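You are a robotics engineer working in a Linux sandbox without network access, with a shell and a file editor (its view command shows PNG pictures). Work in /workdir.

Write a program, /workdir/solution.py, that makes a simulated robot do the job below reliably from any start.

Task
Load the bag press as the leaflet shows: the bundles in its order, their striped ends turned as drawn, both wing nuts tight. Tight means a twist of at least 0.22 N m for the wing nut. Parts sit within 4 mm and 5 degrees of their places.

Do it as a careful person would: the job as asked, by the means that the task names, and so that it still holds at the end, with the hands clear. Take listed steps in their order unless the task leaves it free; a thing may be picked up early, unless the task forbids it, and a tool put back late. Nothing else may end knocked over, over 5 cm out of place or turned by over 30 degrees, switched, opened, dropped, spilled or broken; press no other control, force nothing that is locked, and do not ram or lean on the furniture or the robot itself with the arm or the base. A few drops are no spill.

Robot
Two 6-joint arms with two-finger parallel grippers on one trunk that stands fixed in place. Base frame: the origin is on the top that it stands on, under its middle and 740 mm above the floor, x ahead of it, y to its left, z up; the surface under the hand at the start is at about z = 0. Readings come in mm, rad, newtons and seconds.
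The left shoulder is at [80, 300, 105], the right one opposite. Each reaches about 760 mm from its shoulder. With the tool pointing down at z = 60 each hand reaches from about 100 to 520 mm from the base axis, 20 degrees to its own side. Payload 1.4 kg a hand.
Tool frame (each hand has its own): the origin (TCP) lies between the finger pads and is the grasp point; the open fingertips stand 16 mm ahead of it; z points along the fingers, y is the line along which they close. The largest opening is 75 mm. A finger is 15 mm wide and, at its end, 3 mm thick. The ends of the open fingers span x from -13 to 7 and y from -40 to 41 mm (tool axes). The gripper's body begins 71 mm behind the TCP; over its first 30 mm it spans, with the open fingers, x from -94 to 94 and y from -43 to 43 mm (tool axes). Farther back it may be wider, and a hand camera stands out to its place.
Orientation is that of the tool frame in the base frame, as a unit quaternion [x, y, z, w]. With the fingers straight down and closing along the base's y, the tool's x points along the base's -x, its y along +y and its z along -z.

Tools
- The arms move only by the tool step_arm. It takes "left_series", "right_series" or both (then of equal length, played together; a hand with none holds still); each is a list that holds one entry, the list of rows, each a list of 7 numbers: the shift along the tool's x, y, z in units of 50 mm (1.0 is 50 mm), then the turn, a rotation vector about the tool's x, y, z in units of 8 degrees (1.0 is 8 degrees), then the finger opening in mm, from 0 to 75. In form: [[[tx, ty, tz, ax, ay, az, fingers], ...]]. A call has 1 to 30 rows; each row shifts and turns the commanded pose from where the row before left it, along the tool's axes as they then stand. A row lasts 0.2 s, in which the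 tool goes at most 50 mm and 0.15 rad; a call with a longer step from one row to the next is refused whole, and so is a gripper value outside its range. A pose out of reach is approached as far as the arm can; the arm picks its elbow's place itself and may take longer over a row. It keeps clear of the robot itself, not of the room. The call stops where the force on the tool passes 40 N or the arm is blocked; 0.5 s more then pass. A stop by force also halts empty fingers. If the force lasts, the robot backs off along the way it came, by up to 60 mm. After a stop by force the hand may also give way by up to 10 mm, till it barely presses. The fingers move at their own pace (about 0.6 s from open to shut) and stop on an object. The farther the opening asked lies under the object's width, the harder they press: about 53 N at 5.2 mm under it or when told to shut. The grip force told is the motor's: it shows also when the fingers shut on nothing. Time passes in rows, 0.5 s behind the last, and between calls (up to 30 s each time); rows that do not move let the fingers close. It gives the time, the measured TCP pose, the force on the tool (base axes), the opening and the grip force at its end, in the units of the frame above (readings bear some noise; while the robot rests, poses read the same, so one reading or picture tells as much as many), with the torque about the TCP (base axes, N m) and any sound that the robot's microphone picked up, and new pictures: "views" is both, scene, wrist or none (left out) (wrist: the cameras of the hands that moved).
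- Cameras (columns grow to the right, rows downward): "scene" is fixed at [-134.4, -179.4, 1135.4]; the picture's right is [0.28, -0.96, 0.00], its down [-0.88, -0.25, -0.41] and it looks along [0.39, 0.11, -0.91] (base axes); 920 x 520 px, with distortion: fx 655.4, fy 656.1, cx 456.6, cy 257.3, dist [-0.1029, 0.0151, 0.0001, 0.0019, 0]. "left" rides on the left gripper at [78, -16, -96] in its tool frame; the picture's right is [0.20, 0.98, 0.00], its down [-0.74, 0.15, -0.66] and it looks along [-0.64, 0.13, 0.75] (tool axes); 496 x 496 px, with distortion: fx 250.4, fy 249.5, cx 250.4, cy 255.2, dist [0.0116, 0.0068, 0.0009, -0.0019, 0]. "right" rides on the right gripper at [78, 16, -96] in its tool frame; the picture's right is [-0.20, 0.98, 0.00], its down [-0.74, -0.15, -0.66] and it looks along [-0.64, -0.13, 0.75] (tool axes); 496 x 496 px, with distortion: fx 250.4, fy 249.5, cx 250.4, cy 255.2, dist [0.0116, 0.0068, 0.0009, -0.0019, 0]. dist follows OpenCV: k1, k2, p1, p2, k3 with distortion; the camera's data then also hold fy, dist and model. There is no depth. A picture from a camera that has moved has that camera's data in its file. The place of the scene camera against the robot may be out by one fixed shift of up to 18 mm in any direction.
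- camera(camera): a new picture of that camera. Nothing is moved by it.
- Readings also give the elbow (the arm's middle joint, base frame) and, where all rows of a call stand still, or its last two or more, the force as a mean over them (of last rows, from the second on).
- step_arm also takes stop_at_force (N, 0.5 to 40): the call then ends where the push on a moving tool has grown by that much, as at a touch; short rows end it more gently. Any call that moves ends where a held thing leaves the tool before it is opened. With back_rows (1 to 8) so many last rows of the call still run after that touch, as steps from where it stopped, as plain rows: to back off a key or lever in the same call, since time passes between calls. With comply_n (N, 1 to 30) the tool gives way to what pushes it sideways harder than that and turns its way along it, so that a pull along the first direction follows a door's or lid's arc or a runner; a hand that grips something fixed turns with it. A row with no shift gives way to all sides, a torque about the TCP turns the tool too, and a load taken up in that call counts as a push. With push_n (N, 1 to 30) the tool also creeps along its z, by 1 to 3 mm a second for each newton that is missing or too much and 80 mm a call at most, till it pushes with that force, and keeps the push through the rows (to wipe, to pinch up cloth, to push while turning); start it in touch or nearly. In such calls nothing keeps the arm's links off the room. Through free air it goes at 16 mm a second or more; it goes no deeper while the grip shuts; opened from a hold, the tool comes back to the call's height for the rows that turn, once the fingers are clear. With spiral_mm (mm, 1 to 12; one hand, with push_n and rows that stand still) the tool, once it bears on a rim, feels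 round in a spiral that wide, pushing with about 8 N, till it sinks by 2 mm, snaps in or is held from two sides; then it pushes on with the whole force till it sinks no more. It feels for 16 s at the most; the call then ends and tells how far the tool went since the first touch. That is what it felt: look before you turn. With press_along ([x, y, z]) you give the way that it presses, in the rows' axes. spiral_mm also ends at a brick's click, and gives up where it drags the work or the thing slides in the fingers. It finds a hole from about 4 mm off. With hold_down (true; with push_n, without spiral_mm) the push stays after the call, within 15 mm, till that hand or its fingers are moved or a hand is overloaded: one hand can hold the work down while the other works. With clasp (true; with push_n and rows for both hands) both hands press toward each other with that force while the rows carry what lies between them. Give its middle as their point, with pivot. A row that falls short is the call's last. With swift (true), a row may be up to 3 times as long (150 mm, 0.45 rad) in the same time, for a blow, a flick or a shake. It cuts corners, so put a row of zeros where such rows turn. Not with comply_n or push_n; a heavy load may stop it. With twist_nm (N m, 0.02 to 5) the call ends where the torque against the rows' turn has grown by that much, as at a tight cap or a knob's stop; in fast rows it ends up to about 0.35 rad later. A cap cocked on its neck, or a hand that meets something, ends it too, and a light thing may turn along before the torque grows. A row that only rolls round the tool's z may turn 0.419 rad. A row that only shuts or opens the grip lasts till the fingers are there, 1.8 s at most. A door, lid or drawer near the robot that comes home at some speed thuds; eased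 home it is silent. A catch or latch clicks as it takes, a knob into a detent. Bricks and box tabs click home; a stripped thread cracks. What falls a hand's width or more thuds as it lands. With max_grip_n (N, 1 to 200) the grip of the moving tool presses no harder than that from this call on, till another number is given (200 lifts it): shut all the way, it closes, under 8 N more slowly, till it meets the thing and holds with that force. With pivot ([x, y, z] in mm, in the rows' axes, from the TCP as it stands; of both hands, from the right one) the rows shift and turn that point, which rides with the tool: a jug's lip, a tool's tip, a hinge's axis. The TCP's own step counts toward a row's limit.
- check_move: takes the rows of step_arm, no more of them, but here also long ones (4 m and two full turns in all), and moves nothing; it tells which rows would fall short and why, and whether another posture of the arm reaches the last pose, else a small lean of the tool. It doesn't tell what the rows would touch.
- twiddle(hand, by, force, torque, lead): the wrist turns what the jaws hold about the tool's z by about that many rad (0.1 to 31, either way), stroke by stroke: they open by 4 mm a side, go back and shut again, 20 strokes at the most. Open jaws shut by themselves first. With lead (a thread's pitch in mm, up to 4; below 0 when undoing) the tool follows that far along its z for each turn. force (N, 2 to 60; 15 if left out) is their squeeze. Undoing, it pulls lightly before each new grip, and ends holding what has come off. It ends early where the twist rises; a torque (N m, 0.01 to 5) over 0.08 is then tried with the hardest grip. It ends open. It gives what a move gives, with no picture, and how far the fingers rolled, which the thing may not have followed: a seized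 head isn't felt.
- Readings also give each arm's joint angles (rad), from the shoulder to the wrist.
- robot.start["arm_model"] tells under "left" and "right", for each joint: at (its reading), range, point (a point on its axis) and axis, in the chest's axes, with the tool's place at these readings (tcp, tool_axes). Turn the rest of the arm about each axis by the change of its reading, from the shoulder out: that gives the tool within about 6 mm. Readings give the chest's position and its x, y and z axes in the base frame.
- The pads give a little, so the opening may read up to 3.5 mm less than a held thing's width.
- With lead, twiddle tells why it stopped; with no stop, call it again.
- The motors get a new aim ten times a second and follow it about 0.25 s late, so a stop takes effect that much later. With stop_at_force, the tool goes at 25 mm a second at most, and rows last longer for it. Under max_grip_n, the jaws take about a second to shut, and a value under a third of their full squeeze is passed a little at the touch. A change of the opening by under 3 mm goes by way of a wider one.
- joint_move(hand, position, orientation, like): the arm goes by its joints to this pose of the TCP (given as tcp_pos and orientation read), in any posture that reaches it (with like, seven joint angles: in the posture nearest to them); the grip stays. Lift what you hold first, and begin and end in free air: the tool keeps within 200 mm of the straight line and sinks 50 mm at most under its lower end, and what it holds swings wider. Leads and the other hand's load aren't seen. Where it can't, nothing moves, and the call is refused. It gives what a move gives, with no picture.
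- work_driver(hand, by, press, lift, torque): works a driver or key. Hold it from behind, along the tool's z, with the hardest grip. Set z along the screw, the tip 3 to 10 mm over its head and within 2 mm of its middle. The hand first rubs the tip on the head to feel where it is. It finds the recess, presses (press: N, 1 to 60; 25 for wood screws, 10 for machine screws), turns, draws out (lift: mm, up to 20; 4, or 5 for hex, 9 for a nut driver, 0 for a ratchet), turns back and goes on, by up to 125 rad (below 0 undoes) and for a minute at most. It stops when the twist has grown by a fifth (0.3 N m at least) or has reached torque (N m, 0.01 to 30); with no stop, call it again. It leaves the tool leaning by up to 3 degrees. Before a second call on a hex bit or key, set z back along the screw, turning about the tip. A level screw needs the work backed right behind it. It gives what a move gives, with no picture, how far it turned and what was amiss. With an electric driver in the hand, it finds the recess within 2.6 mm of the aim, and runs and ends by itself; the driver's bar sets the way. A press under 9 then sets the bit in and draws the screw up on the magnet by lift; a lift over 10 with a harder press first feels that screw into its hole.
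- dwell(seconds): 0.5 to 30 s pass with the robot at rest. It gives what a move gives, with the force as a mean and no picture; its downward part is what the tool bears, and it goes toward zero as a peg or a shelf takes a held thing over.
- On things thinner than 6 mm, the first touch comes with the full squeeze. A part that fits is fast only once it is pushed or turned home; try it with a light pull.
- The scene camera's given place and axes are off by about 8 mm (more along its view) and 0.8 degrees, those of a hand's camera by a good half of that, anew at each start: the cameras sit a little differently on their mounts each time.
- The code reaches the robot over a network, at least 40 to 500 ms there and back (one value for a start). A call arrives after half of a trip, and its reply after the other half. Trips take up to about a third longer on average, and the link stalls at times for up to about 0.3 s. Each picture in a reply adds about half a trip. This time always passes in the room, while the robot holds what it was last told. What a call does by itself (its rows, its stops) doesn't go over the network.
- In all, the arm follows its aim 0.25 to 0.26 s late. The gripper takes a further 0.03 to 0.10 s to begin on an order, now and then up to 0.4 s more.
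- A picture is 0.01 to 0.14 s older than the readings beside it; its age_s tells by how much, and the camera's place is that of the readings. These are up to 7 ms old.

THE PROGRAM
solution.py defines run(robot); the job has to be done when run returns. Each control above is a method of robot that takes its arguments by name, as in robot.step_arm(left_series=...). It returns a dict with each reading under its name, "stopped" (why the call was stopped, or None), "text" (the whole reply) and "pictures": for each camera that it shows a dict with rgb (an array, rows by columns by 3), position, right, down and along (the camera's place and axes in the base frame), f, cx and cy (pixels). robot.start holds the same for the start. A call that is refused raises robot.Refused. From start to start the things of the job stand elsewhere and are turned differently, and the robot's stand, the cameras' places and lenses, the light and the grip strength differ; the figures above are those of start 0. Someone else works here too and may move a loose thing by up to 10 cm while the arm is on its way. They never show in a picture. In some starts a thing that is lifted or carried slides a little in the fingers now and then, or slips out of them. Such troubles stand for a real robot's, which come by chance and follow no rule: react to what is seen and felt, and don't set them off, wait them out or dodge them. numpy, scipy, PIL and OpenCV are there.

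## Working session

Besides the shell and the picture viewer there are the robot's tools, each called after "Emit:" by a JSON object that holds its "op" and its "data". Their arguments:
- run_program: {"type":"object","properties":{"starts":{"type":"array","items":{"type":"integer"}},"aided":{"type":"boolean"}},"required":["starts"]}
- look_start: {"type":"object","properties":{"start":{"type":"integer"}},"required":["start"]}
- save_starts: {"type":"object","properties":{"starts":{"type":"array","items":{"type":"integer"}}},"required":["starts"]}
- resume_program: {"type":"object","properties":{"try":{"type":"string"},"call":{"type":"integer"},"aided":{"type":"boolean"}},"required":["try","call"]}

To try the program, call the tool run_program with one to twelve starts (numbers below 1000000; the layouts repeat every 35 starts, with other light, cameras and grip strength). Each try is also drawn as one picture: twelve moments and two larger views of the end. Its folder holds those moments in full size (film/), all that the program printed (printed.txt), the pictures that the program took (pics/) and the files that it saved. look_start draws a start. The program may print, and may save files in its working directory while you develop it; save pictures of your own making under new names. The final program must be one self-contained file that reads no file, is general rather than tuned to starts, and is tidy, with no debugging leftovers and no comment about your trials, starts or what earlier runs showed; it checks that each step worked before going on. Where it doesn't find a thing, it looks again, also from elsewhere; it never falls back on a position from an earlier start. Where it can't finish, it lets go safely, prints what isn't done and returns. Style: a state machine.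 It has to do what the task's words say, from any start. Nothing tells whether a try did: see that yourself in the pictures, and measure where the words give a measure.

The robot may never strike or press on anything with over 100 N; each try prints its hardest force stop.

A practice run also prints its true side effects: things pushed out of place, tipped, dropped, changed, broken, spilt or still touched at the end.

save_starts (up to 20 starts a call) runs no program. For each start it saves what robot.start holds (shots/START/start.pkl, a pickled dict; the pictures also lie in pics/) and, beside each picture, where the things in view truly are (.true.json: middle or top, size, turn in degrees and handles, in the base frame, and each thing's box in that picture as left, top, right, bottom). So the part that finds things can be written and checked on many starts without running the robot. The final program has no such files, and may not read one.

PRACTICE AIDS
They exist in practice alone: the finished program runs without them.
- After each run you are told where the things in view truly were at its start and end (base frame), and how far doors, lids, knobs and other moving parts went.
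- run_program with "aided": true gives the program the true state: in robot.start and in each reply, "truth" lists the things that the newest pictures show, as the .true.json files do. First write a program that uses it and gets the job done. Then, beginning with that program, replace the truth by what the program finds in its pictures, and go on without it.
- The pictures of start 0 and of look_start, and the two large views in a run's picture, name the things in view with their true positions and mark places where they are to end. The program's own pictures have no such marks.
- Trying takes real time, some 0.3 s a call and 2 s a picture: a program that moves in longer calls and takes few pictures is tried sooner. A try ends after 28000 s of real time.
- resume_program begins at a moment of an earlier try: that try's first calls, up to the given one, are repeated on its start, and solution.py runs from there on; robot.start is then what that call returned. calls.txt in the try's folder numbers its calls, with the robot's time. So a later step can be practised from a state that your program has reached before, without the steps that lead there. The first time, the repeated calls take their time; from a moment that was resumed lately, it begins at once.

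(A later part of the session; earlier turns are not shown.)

```bash
cd /workdir; cat src/e_world.py
```

```text
from d_pictures import *
# ------------------------------------------------------------------------------------------
# The world: one estimate of the arms' errors, the scene camera's place and the things' poses,
# improved by each picture as in a Kalman filter.
# ------------------------------------------------------------------------------------------

BLOCK = {'left': slice(0, 30), 'right': slice(30, 60), 'scene': slice(60, 66)}
ERRORS = np.r_[ArmModel.SPREAD, ArmModel.SPREAD, 14, 14, 18, [0.014] * 3]
ON_TABLE = np.array([100, 100, 0.03, 0.0002, 0.0002, 0.25])
EDGE_NOISE = 0.6


def climb(score, start, spread, rounds, tries=300):
    """A random search from start for the best score; spread is a matrix that scales the steps."""
    rng = np.random.default_rng(0)
    for k in range(rounds):
        samples = np.vstack([start, start + 0.6 ** k * rng.normal(size=(tries, len(spread))) @ spread])
        start = samples[score(samples).argmax()]
    return start


class Sighting:
    """How a thing showed: the length of outline in view, in pixels, the share of it that was found,
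    and the share where the table showed instead."""

    def __init__(self, length=0., found=0., bare=0.):
        self.length, self.found, self.bare = length, found, bare
        self.confirmed = bool(length > 20 and found > 0.5 and bare < 0.12)
        self.refuted = bool(length > 20 and bare > 0.2)


class World:
    def __init__(self):
        self.press, self.leaflet, self.parts = Thing('press'), Thing('leaflet'), [Thing('bundle', colour) for colour in COLOURS]
        self.parts += [Thing(kind) for kind in ('board', 'board', 'beam', 'nut', 'nut', 'washer', 'washer', 'sleeve', 'sleeve')]
        self.things = [self.press] + self.parts[:6] + [self.leaflet, Thing('ream')] + self.parts[6:]
        self.block = {thing: slice(66 + 6 * k, 72 + 6 * k) for k, thing in enumerate(self.things)}
        self.errors, self.joints = np.zeros(66), {}
        self.cov = np.diag(np.r_[ERRORS, np.zeros(6 * len(self.things))] ** 2)

    def doubt(self, thing, spread):
        """Allow that the thing has shifted and turned by about spread, along its own axes."""
        block = self.block[thing]
        self.cov[block, block] += np.diag(np.square(spread) * [1, 1, 1, 1, 1, not thing.round])

    def place(self, thing, where, spread, hand=None):
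        """Take the thing to be at where, give or take spread; with hand, it rides along with that hand."""
        thing.pose, thing.hand = where, hand
        thing.hold = inv(where) @ self.model(hand).tool(self.joints[hand]) if hand else None
        self.cov[self.block[thing]] = self.cov[:, self.block[thing]] = 0
        self.doubt(thing, spread)

    def turn_round(self, thing):
        """Describe a thing that looks the same from both ends from its other end."""
        change = np.zeros(len(self.cov))
        change[self.block[thing]][5] = np.pi
        self.accept(change, self.cov)

    def model(self, side, change=np.zeros(66)):
        return ArmModel(side, (self.errors + change[:66])[BLOCK[side]])

    def follow(self, joints):
        """Take note of the arms' postures."""
        for side, q in joints.items():
            rest, kept = slice(BLOCK[side].stop - 6, BLOCK[side].stop), np.exp(-sweep(q - self.joints.get(side, q)) / 120)
            self.errors[rest] *= kept
            self.cov[rest] *= kept
            self.cov[:, rest] *= kept
            self.cov[rest, rest] += np.diag(ERRORS[rest] ** 2) * (1 - kept ** 2)
            self.joints[side] = q
        for thing in self.things:
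            if thing.hand:
                thing.pose = self.model(thing.hand).tool(self.joints[thing.hand]) @ inv(thing.hold)

    def camera(self, shot, change=np.zeros(66)):
        if shot.camera == 'scene':
            return shot.given @ twist((self.errors + change[:66])[BLOCK['scene']])
        return self.model(shot.camera, change).camera(shot.joints[shot.camera])

    def in_view(self, shot, things, change):
        """The things' poses in the camera's frame, were the estimate changed by change."""
        places = [self.model(thing.hand, change).tool(shot.joints[thing.hand]) @ inv(thing.hold) if thing.hand else thing.pose
                  for thing in things]
        return inv(self.camera(shot, change)) @ np.array([T @ twist(change[self.block[thing]]) for thing, T in zip(things, places)])

    def slopes(self, shot, things, change):
        """How each pose of in_view twists with each element of change."""
        slopes = np.zeros((len(things), 6, len(change)))
        back = inv(self.in_view(shot, things, change))
        for name in {shot.camera} | {thing.hand for thing in things if thing.hand}:
            for k in range(66)[BLOCK[name]]:
                D = back @ self.in_view(shot, things, change + 1e-5 * (np.arange(len(change)) == k)) * 1e5
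                slopes[..., k] = D[:, [0, 1, 2, 2, 0, 1], [3, 3, 3, 1, 2, 0]]
        for slope, thing in zip(slopes, things):
            slope[:, self.block[thing]] = np.kron(np.eye(2), twist(change[self.block[thing]])[:3, :3].T)
        return slopes

    def hidden(self, shot, points, change=None):
        """Which points, in the camera's frame, lie behind the robot or behind a thing."""
        known = [thing for thing in self.things if thing.pose is not None]
        change = np.zeros(len(self.cov)) if change is None else change
        robot = TRUNK + [item for side in SIDES for item in
                         body_of(side, self.model(side, change).frames(shot.joints[side]), shot.opening[side])]
        back = inv(self.camera(shot, change))
        screens = [(back @ T, solid, 0.012) for T, solid in robot]
        screens += [(M, solid, 0.) for thing, M in zip(known, self.in_view(shot, known, change) if known else []) for solid in thing.looks]
        hidden, rays = ~shot.shows(points), unit(points)
        for M, solid, blur in screens:
            middle, back = apply(M, solid.middle), inv(M)
            margin = blur * norm(middle) - 0.3
            near = ~hidden & (norm(np.cross(rays, middle)) < solid.radius + margin)
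            if near.any() and solid.distance(back[:3, 3]) > 12:
                hidden[near] = solid.hides(back[:3, 3], apply(back, points[near]), margin)
        return hidden

    def outlines(self, shot, things, change):
        """The edge points of things that should show: owner, point, direction and tones of each."""
        poses = self.in_view(shot, things, change)
        pieces = [(k, *solid.outline(eye), solid.tones) for k, eye in enumerate(inv(poses)[:, :3, 3]) for solid in things[k].looks]
        owner, tones = (np.concatenate([[piece[i]] * len(piece[1]) for piece in pieces]).astype(int) for i in (0, 3))
        points, along = (np.vstack([piece[i] for piece in pieces]) for i in (1, 2))
        shown = ~self.hidden(shot, apply(poses[owner], points[:, None])[:, 0], change)
        return owner[shown], points[shown], along[shown], tones[shown]

    def fit(self, shot, things, within=np.inf):
        """The change that brings the things' outlines onto the picture's edges, what is then left of the doubt,
        and how each thing showed."""
        n = len(self.cov)
        change, narrowing = np.zeros(n), 1.
        for turn in range(7):
            if turn in (0, 1) and (turn == 0 or far):
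                owner, points, along, tones = self.outlines(shot, things, change)
                if len(owner) < 5:
                    return np.zeros(n), self.cov, [Sighting()] * len(things)
                slopes = self.slopes(shot, things, change)[owner]
            poses = self.in_view(shot, things, change)[owner]
            nudged = apply(poses, points[:, None] + 0.01 * np.vstack([np.zeros(3), np.eye(3)]))
            pixels = shot.project(nudged)
            pixels, flow = pixels[:, 0], 100 * (pixels[:, 1:] - pixels[:, :1])
            tangents = np.einsum('nk,nkj->nj', along, flow)
            normals = unit(tangents)[:, ::-1] * [-1, 1]
            pulls = np.einsum('nkj,nj->nk', flow, normals)
            J = np.einsum('nk,nkj->nj', np.c_[pulls, np.cross(points, pulls)], slopes)
            doubt = np.sqrt(((J @ self.cov) * J).sum(1).clip(0, within ** 2))
            if turn == 0:
                far = np.median(doubt) > 10
                if far:
                    change, narrowing = self.search(shot, pixels, flow, points, normals, tones, slopes), 0.4
                    continue
            reach = np.clip(1.5 * doubt, 1.5, 14) * narrowing + 0.8
            offsets = shot.find_edges(pixels, normals, tones, reach)
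            weight = np.minimum(norm(tangents) / 6, 1) * np.isfinite(offsets)
            weight /= EDGE_NOISE ** 2 * (1 + np.bincount(owner, weight)[owner] / 40)
            wanted = np.nan_to_num(offsets) + J @ change
            misfit = np.nan_to_num(offsets)
            for scale in (reach, reach / 2, reach / 2):
                weighted = J.T * (weight / (1 + (misfit / scale) ** 2))
                cov = np.linalg.solve(np.eye(n) + self.cov @ weighted @ J, self.cov)
                change = cov @ weighted @ wanted
                misfit = wanted - J @ change
            narrowing *= 0.5
            if reach.max() < 1.6:
                break
        length = norm(tangents).clip(max=12) * (tones != TONE['hole'])
        found, bare = np.isfinite(offsets) & (abs(misfit) < 1.2), shot.tone(pixels - 2 * normals) == TONE['table']
        sums = [np.bincount(owner, length * share, len(things)) for share in (1, found, bare & ~found)]
        return change, (cov + cov.T) / 2, [Sighting(total, a / (total + 1e-9), b / (total + 1e-9)) for total, a, b in zip(*sums)]

    def search(self, shot, pixels, flow, points, normals, tones, slopes):
        """A rough change that lays the outlines on the right tones, however far off they are."""
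        few = np.flatnonzero(tones != TONE['hole'])[::len(tones) // 300 + 1]
        moves = np.einsum('nkj,nki->inj', np.concatenate([flow, np.cross(points[:, :, None], flow, axis=1)], 1)[few], slopes[few])

        def score(changes):
            at = pixels[few] + np.tensordot(changes, moves, 1)
            inner, outer = (shot.tone(at + k * normals[few]) for k in (-4, 4))
            return ((inner & tones[few] > 0) * (1. + (outer == TONE['table'])) - (inner == TONE['table'])).sum(1)

        variances, axes = np.linalg.eigh(self.cov)
        return climb(score, np.zeros(len(self.cov)), (axes * np.sqrt(variances.clip(0))).T, 6, 1500)

    def accept(self, change, cov):
        turn = np.eye(len(cov))
        for thing, block in self.block.items():
            step = twist(change[block])
            turn[block, block] = np.kron(np.eye(2), step[:3, :3].T)
            if thing.hand:
                thing.hold = inv(step) @ thing.hold
            elif thing.pose is not None:
                thing.pose = thing.pose @ step
        self.errors, self.cov = self.errors + change[:66], turn @ cov @ turn.T
        self.follow(self.joints)

    def see(self, shot, things=None):
        """Learn from a picture.  Returns how each thing showed; those that it refutes teach nothing."""
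        self.follow(shot.joints)
        things = [thing for thing in things or self.things if thing.pose is not None]
        sightings = dict.fromkeys(self.things, Sighting())
        while things:
            change, cov, results = self.fit(shot, things)
            sightings.update(zip(things, results))
            if not any(result.refuted for result in results):
                self.accept(change, cov)
                break
            things = [thing for thing in things if not sightings[thing].refuted]
        return sightings

    def guesses(self, shot, thing):
        """Poses on the table where the picture's tones look like the thing, each with its merit."""
        rng = np.random.default_rng(0)
        camera, solids = self.camera(shot), [solid for solid in thing.looks if solid.tones != TONE['hole']]
        back, eye, each = inv(camera), camera[:3, 3], 48 // len(solids)
        _, blobs, stats, _ = cv2.connectedComponentsWithStats(np.uint8(shot.tones.T & solids[0].tones > 0))
        sizes = stats[blobs, cv2.CC_STAT_AREA]
        pixels = np.argwhere((blobs > 0) & (sizes > 20) & (rng.random(sizes.shape) < 400 / sizes))
        if len(pixels) < 8:
            return []
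        rays = shot.rays(pixels) @ camera[:3, :3].T
        rays = rays / -rays[:, 2:].clip(max=-0.01)
        rays = rays[~self.hidden(shot, apply(back, eye + rays * eye[2]))]
        if len(rays) < 8:
            return []
        inner = np.vstack([solid.middle + rng.uniform(0.55, 0.95, (each, 1)) * (np.resize(rng.permutation(solid.edge), (each, 3)) - solid.middle)
                           for solid in solids])
        tones, rim = np.repeat([solid.tones for solid in solids], each), BULK[thing.kind][0]
        telling, area = np.where(tones & PLAIN, 0.25, 1.), np.repeat([solid.area for solid in solids], each)
        outer = rng.permutation(rim.edge + 7 * unit((rim.face_a + rim.face_b) * [1, 1, 0]))[:32]

        def score(places):
            poses = back @ flat(*places.T)
            inside, around = (shot.tone(shot.project(apply(poses, points))) for points in (inner, outer))
            return ((inside & tones > 0) @ telling / telling.sum() * (1 + 0.7 * (around == TONE['table']).mean(1))
                    - 1.5 * (inside == TONE['table']) @ area / area.sum() - 0.3 * (around & solids[0].tones > 0).mean(1))

        rays, yaws = rng.choice(rays, 12000), rng.uniform(-np.pi, np.pi, 12000)
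        within = apply(spin(2, yaws), rng.choice(inner[:each], (len(yaws), 1)))[:, 0]
        places = np.c_[(eye + rays * (eye[2] - within[:, 2:]) - within)[:, :2], yaws]
        places = places[(norm(places[:, :2] - [300, 0]) < 750) & (places[:, 0] > 0)]
        places, best = places[np.argsort(-score(places))], []
        spread = np.diag([rim.radius / 12 + 2] * 2 + [15 / (rim.radius + 30)])
        while len(places) and len(best) < 5:
            ends = np.array([climb(score, places[0] + [0, 0, turn], spread, 4, 200) for turn in (0, np.pi)])
            best.append(ends[score(ends).argmax()])
            places = places[norm(places[:, :2] - places[0, :2]) > rim.radius / 4 + 15]
        merits = score(np.array(best)) if best else []
        return [(merit, flat(*place)) for merit, place in zip(merits, best) if merit > (1.45 if tones[0] & PLAIN else 0.8)]

    def find(self, shots, thing):
        """Look for a thing whose place is not known.  Returns whether the pictures show it."""
        guesses = [(merit, place, shot) for shot in shots for merit, place in self.guesses(shot, thing)]
        for _, place, shot in sorted(guesses, key=lambda guess: -guess[0])[:8]:
            if any(solid.distance(apply(inv(T) @ place, thing.looks[0].middle)) < 3 for rest in self.things for T, solid in rest.bulk()):
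                continue
            self.follow(shot.joints)
            self.place(thing, place, ON_TABLE)
            change, cov, (sighting,) = self.fit(shot, [thing], within=3.)
            if sighting.confirmed:
                self.accept(change, cov)
                votes = [self.see(another, [thing])[thing] for another in shots if another is not shot]
                if sum(vote.refuted - vote.confirmed for vote in votes) < 1:
                    return True
            thing.pose = None
        return False
```

```bash
cd /workdir; cat src/f_planning.py src/g_arms.py
```

```text
from e_world import *
# ------------------------------------------------------------------------------------------
# Planning: which hand takes a part how, and along which way.
# ------------------------------------------------------------------------------------------

ROOMY, LOOSE_JOINT, USABLE = 14., 0.14, 0.2
HOVER, ENTRY, SPARE, OPEN = 55., ROD_TOP + 7, 12., 75.
TIP_HEIGHT = {'bundle': 5., 'board': 2., 'beam': 4., 'sleeve': 12., 'washer': 1.8, 'nut': 2.5}
HUB_TIPS, WING_TIPS, AROUND_WINGS = 4., 7., 68.
ANY_TURN, HALF_TURN = np.arange(-180, 180, 10) * DEG, np.array([0, np.pi])
SAME_TURNS = {'bundle': np.zeros(1), 'board': HALF_TURN, 'beam': HALF_TURN,
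              'sleeve': ANY_TURN, 'washer': ANY_TURN, 'nut': HALF_TURN}
PARKED = {'left': np.array([1.1, -0.3, 1.5, 1.35, 0., 0.]), 'right': np.array([-1.1, -0.3, 1.5, 1.35, 0., 0.])}


def other(side):
    return SIDES[side == 'left']


def grasp(tip_height, tilt, offset=0.):
    """The tool in a part's frame, facing along x, with the fingertips tip_height over the part's underside."""
    height = tip_height + 16 * np.cos(tilt) + np.maximum(7 * np.sin(tilt), -6 * np.sin(tilt))
    return aim(np.stack([offset - 13 * np.sin(tilt) + np.cos(tilt), 0 * tilt, height], -1), 0., tilt)


def grasps(kind):
    """The ways to hold a part, and what speaks against each."""
    if LENGTH[kind] < 100:
        turn, tilt = grid([0, -12, 12, -22, 22, 90, 82, 98] if kind == 'nut' else [0], np.arange(-20, 48, 4)).T * DEG
        crosswise = turn > 1
        return (spin(2, turn) @ grasp(TIP_HEIGHT[kind] + 4 * crosswise, tilt),
                0.6 * abs(tilt - 12 * DEG) + abs(wrap(turn, np.pi / 2)) + 0.5 * crosswise)
    turn, tilt, offset = grid(HALF_TURN[:2 if kind == 'bundle' else 1], np.arange(-24, 44, 4) * DEG, np.arange(-45, 62, 5)).T
    return spin(2, turn) @ grasp(TIP_HEIGHT[kind], tilt, offset), 0.3 * abs(tilt) + abs(offset) / 200


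def span(kind, hold):
    """How wide the part is between the fingers."""
    return np.where((kind == 'nut') & (abs(hold[..., 0, 1]) > 0.7), LENGTH[kind], WIDTH[kind])


class Space:
    """The room that one arm has while the other is parked.  Postures near those in balked are avoided."""

    def __init__(self, world, side, without=None, balked=()):
        self.side, self.model, self.balked = side, world.model(side), [q for owner, q in balked if owner == side]
        parked = body_of(other(side), world.model(other(side)).frames(PARKED[other(side)]), OPEN)
        self.obstacles = [(None, *item) for item in TRUNK + parked]
        self.obstacles += [(thing, *item) for thing in world.things if thing is not without and not thing.hand for item in thing.bulk()]
        self.middles = np.array([apply(T, solid.middle) for _, T, solid in self.obstacles])
        self.radii = np.array([solid.radius for _, _, solid in self.obstacles])

    def clearance(self, q, opening, load=None, support=None):
        """The least gap at each posture.  load is a part in the hand.
        support, if given, is what the fingertips may come close to: 'table' or 'stack'."""
        frames = self.model.frames(q)
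        body = body_of(self.side, frames, opening)
        tips = [solid for _, solid in FINGER_BULK[:2]] if support else []
        if load:
            body += [(frames[-1] @ inv(load.hold), solid) for solid in BULK[load.kind]]
        gaps = np.full(len(q), 2 * ROOMY)
        for i, (T, solid) in enumerate(body):
            excuse = ROOMY if solid in tips else 0.
            gaps = np.minimum(gaps, apply(T, solid.corners)[..., 2].min(1) + excuse)
            apart = norm(apply(T, solid.middle[None]) - self.middles).min(0) - self.radii - solid.radius
            for k in np.flatnonzero(apart < 2 * ROOMY):
                thing, U, obstacle = self.obstacles[k]
                if thing:
                    beneath = thing.fitted and support == 'stack'
                    gaps = np.minimum(gaps, separation(T, solid, U, obstacle, 2 * ROOMY) + (excuse if beneath else 0.))
                elif i > 0 or norm(U[:3, 3] - FOOT[self.side][:3, 3]) > 1:
                    gaps = np.minimum(gaps, separation(T, solid, U, obstacle, 2 * ROOMY + 2) - 2)
            if i > 2:
                gaps = np.minimum(gaps, separation(T, solid, frames[0], LINK_BULK[0], 2 * ROOMY))
        return gaps

    def rate(self, tools, way, opening, support):
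        """How well the arm reaches each tool pose along the shifts of way: from 0 (not at all) to 1."""
        q = self.model.joints(way[:, None] @ tools.reshape(-1, 4, 4))
        opening = np.broadcast_to(opening, tools.shape[:-2]).ravel()
        quality = np.minimum(slack(q).min(0) / LOOSE_JOINT, 1)
        for balked in self.balked:
            quality[(sweep(q - balked) < 60).any(0)] = 0
        for postures in q:
            live = quality > USABLE
            if live.any():
                quality[live] = np.minimum(quality[live], self.clearance(postures[live], opening[live], support=support) / ROOMY)
        return np.where(quality > USABLE, quality, 0).reshape(tools.shape[:-2])

    def route(self, start, goal, opening, load=None):
        """Postures that lead from start to goal without touching anything, or None."""
        ends = self.clearance(np.array([start, goal]), opening, load)
        rng = np.random.default_rng(0)
        nodes, known = np.array([start, goal]), {}

        def free(i, j):
            if (i, j) not in known:
                q = np.linspace(nodes[i], nodes[j], int(sweep(nodes[j] - nodes[i]) / 14) + 2)
                wanted = np.min([ends[k] - 1 + sweep(q - nodes[k]) / 12 for k in (0, 1)], 0).clip(max=ROOMY)
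                known[i, j] = (self.clearance(q, opening, load) >= wanted).all()
            return known[i, j]

        for spread in (0., 0.15, 0.3, 0.5):
            share = rng.uniform(-0.3, 1.3, (120 if spread else 0, 1)).clip(0, 1)
            extra = start + (goal - start) * share + spread * rng.normal([0, -0.7, -0.7, 0, 0, 0], 1, (len(share), 6))
            extra = extra[slack(extra) > 0.05]
            if len(extra):
                nodes = np.vstack([nodes, extra[self.clearance(extra, opening, load) >= 2 * ROOMY - 1]])
            cost = sweep(nodes[:, None] - nodes) + 60
            for _ in range(60):
                for edge in (edge for edge in known if not known[edge]):
                    cost[edge] = np.inf
                before, path = dijkstra(cost, indices=0, return_predecessors=True)[1], [1]
                while path[0] > 0:
                    path.insert(0, before[path[0]])
                if path[0] < 0:
                    break
                if all(free(i, j) for i, j in zip(path, path[1:])):
                    return nodes[path[1:]]
        return None

    def views(self, point, distances):
        """Free postures in which the hand's camera has point in plain sight."""
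        yaw, tilt, roll, distance = grid(ANY_TURN[::2], np.arange(-10, 61, 10) * DEG, [-0.3, 0, 0.3], distances).T
        sight = CAMERA[self.side][:3, 3] + distance[:, None] * [-0.3, 0, 0.954]
        q = self.model.joints(aim(point, yaw, tilt, roll) @ shift(*-sight.T))
        q = q[slack(q) > LOOSE_JOINT]
        q = q[self.clearance(q, OPEN) >= 2 * ROOMY - 1] if len(q) else q
        eyes, free = self.model.camera(q)[:, :3, 3], np.ones(len(q), bool)
        for _, T, solid in self.obstacles:
            if solid.distance(apply(inv(T), point)) > 1:
                free &= ~solid.hides(apply(inv(T), point), apply(inv(T), eyes))
        return q[free]


class Carry:
    """One part's journey: by which hand, held how, to which pose, and whether that is its seat.
    Near the rods' tops the part may be rolled about its length."""

    def __init__(self, side, hold, goal, roll=0., final=True):
        self.side, self.hold, self.goal, self.roll, self.final = side, hold, goal, roll, final
        self.top = ENTRY if final else HOVER

    def at(self, heights):
        """The part's poses with its underside at these heights over its goal."""
        return way_in(self.goal, self.roll, heights) @ self.goal


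def way_in(goal, roll, heights):
    """The shifts of goal that bring it to these heights."""
    heights = np.asarray(heights, float)
    rolls = roll * np.clip(1 - (ENTRY - heights) / (6 * abs(roll) / DEG + 1), 0, 1)
    return goal @ shift(z=heights - goal[2, 3]) @ spin(0, rolls) @ inv(goal)


def ways_to_seat(space, kind, seat, holds):
    """For each hold: its quality at the seat and the best carry with it."""
    goals = seat @ spin(2, ANY_TURN if kind == 'nut' else SAME_TURNS[kind])
    middle = max(ENTRY - 48, seat[2, 3])
    heights = np.unique(np.r_[np.linspace(seat[2, 3], middle, 4), np.linspace(middle, ENTRY, 5)])
    best = [(0., None)] * len(holds)
    for roll in np.array([0, 4, -4, 7, -7, 10, -10] if LENGTH[kind] > 100 else [0]) * DEG:
        quality = space.rate(goals[:, None] @ holds, way_in(seat, roll, heights), span(kind, holds) + SPARE, 'stack')
        quality *= 1 - 3.5 * abs(roll)
        if kind == 'nut':
            quality = np.minimum(quality, 0.25 + 0.75 * np.min([np.roll(quality, k, 0) for k in range(8)], 0))
        merit = quality + 0.01 * sum(np.roll(quality, k, 0) for k in range(-3, 4)) * (quality > 0)
        for k, i in enumerate(merit.argmax(0)):
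            if quality[i, k] > best[k][0]:
                best[k] = quality[i, k], Carry(space.side, holds[k], goals[i], roll * np.sign(goals[i, :3, 0] @ seat[:3, 0]))
        if quality.max() > 0.6:
            break
    return best


def ways_to_take(space, kind, places, holds):
    """The quality of each hold on a part at each of places, and the turn of the part's frame that gives it."""
    turns = spin(2, SAME_TURNS[kind][::3 if len(places) > 1 and LENGTH[kind] < 50 else 1])
    quality = space.rate((places[:, None] @ turns)[:, :, None] @ holds, shift(z=[0, HOVER]), span(kind, holds) + SPARE,
                         'stack' if places[0, 2, 3] > 10 else 'table')
    merit = quality + 0.01 * sum(np.roll(quality, k, 1) for k in range(-3, 4)) * (quality > 0)
    return quality.max(1), turns[merit.argmax(1)]


def free_spots(space, kind, is_bare):
    """Poses on the bare table where a part has room all round."""
    yaws = np.arange(0, 360 if kind == 'bundle' else 180 if LENGTH[kind] > 50 else 1, 20) * DEG
    spots = flat(*grid(np.arange(110, 540, 35), np.arange(-560, 561, 35), yaws).T)
    cover = grid(np.linspace(-1, 1, 9) * (LENGTH[kind] / 2 + 12), np.array([-1, 0, 1]) * (WIDTH[kind] / 2 + 15), [0])
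    spots = spots[is_bare(apply(spots, cover)).all(1)]
    for _, U, obstacle in space.obstacles:
        spots = spots[separation(spots, BULK[kind][0], U, obstacle, 21) > 20]
    return spots


def plan_carry(spaces, part, seat, is_bare):
    """The best carry that brings the part to its seat, or else to a spot from where it can go there; or None."""
    holds, faults = grasps(part.kind)
    takes, puts, options = [], [], []
    for side, space in spaces.items():
        (at_start,), (turns,) = ways_to_take(space, part.kind, part.pose[None], holds)
        at_seat = ways_to_seat(space, part.kind, seat, holds)
        for hold, fault, take, turn, (put, carry) in zip(holds, faults, at_start, turns, at_seat):
            if take:
                takes.append((take - 0.3 * fault, side, turn @ hold))
            if put:
                puts.append((put - 0.3 * fault, side, hold))
            if take and put:
                options.append((min(take, put) + 0.3 * put - 0.3 * fault,
                                Carry(side, turn @ hold, carry.goal @ inv(turn), carry.roll * turn[0, 0])))
    if takes and puts and max([score for score, _ in options], default=0) < 0.5 * max(score for score, _, _ in puts):
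        options += detours(spaces, part, takes, puts, is_bare)
    return max(options, key=lambda option: option[0])[1] if options else None


def detours(spaces, part, takes, puts, is_bare):
    """Carries to a spot on the table, by one of takes, from where one of puts reaches the seat."""
    def best_few(items):
        items = sorted(items, key=lambda item: -item[0])
        return [item for side in SIDES for facing in (-1, 1)
                for item in [item for item in items if item[1] == side and item[2][0, 0] * facing >= 0][:2]]

    spots = free_spots(spaces['left'], part.kind, is_bare)
    onward = np.zeros(len(spots))
    for score, side, hold in best_few(puts) if len(spots) else []:
        onward = np.maximum(onward, ways_to_take(spaces[side], part.kind, spots, hold[None])[0][:, 0] * score)
    spots, onward, options = spots[onward > 0], onward[onward > 0], []
    for score, side, hold in best_few(takes) if len(spots) else []:
        (quality, turns) = (array[:, 0] for array in ways_to_take(spaces[side], part.kind, spots, hold[None]))
        merit = quality * onward * score - norm(spots[:, :2, 3] - part.pose[:2, 3]) / 5000
        k = np.where(quality > 0, merit, -1).argmax()
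        if quality[k]:
            options.append((0.5 * merit[k], Carry(side, hold, spots[k] @ turns[k], final=False)))
    return options


def plan_strokes(spaces, nut):
    """How to turn a nut on its rod the farthest at a time: the hand, its tilt, and its least and greatest yaw."""
    yaws, tilts, best = np.arange(-180, 180, 5) * DEG, np.arange(2, 46, 3) * DEG, (0,)
    tools = flat(*nut.pose[:2, 3], yaws, NUT_HOME) @ grasp(HUB_TIPS + 0 * tilts, tilts)[:, None]
    way = shift(z=[0, nut.pose[2, 3] - NUT_HOME + WING_TIPS - HUB_TIPS])
    for side, space in spaces.items():
        free = np.minimum(*(space.rate(tools, way, opening, 'stack') for opening in (WIDTH['nut'], AROUND_WINGS))) > 0.45
        for (tilt, row), first in itertools.product(zip(tilts, free), range(len(yaws))):
            count = np.argmin(np.r_[np.roll(row, -first), False])
            if count > best[0]:
                best = count, side, tilt, yaws[first], yaws[first] + (count - 1) * 5 * DEG
    return best[1:] if best[0] > 12 else None


from f_planning import *
# ------------------------------------------------------------------------------------------
# Moving an arm.
# ------------------------------------------------------------------------------------------

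FRICTION_LAG = np.array([4, 8, 8, 10, 8, 10]) / 1000
ROW_UNITS = np.repeat([50., 8 * DEG], 3)


class Setback(Exception):
    """Something did not go as planned."""


class Arm:
    """Moves one hand to true poses.  The rows are steps from the last command, so that command is tracked here."""

    def __init__(self, job, side):
        self.job, self.side = job, side
        self.command, self.opening = self.joints, self.reading('gripper_width')

    def reading(self, name):
        return self.job.reply[f'{self.side}_{name}']

    @property
    def joints(self):
        return read_joints(self.job.reply, self.side)

    @property
    def model(self):
        return self.job.world.model(self.side)

    @property
    def tool(self):
        return self.model.tool(self.joints)

    @property
    def load(self):
        return next((part for part in self.job.world.parts if part.hand == self.side), None)

    def run(self, postures, **options):
        """Pass through the postures, one to a row.  Only a twist that was asked for may stop the call."""
        if not slack(np.array(postures)).min() > -0.01:
            raise Setback('a pose is out of reach')
        poses = links(np.vstack([self.command, postures]))[-1]
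        rows = [(untwist(step) / ROW_UNITS).tolist() + [self.opening] for step in inv(poses[:-1]) @ poses[1:]]
        for first in range(0, len(rows), 30):
            reply = self.job.note(self.job.robot.step_arm(**{self.side + '_series': [rows[first:first + 30]]}, **options))
            if reply['stopped']:
                break
        self.command = postures[-1]
        if reply['stopped'] or sweep(self.command - self.joints) > 40:
            self.command = self.joints
            if not (reply['stopped'] and 'twist_nm' in options):
                raise Setback(reply['stopped'] or 'the arm fell short')
        return reply

    def relax(self):
        """In free air the command lies no farther from the joints than their friction allows."""
        self.command = np.clip(self.command, self.joints - FRICTION_LAG, self.joints + FRICTION_LAG)

    def grip(self, opening):
        if opening != self.opening:
            self.opening = float(opening)
            self.run([self.command] * 4)

    def swing(self, *route):
        """Go straight by the joints from posture to posture, pausing at each."""
        self.relax()
        postures = []
        for start, end in zip([self.command, *route], route):
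            fine = links(np.linspace(start, end, 21))[-1]
            rows = int(20 * max(np.max(np.divide(gap(A, B), (44, 0.135))) for A, B in zip(fine, fine[1:]))) + 1
            postures += [*np.linspace(start, end, rows + 1)[1:], end]
        self.run(postures)

    def travel(self, goal):
        """Go to the posture goal, round whatever is in the way."""
        if not slack(goal) > 0:
            raise Setback('a pose is out of reach')
        route = Space(self.job.world, self.side).route(self.joints, goal, self.reading('gripper_width'), self.load)
        if route is None:
            raise Setback('there is no free way')
        self.swing(*route)

    def line(self, *poses, step=15.):
        """Go straight from pose to pose."""
        self.relax()
        poses = [self.model.tool(self.command), *poses]
        self.run(self.model.joints(np.vstack([between(A, B, step) for A, B in zip(poses, poses[1:])])))

    def creep(self, poses):
        """Come to the first pose and go on through the others, making up at each for the joints' lag."""
        self.relax()
        goals = self.model.joints(poses)
        for _ in range(6):
            if gap(self.tool, poses[0])[0] < 0.5:
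                break
            self.nudge(goals[0] - self.joints)
        for before, goal in zip(goals, goals[1:]):
            self.nudge(goal - before + 0.6 * (before - self.joints))

    def nudge(self, change):
        rows = int(np.nan_to_num(sweep(change)) / 6) + 1
        self.run(np.linspace(self.command, self.command + change, rows + 1)[[*range(1, rows + 1), rows]])

    def shove(self, motions, **options):
        """Apply each of motions, given in the base frame, to the command as it stands, whatever the hand presses on."""
        return self.run(self.model.joints(motions @ self.model.tool(self.command)), **options)
```

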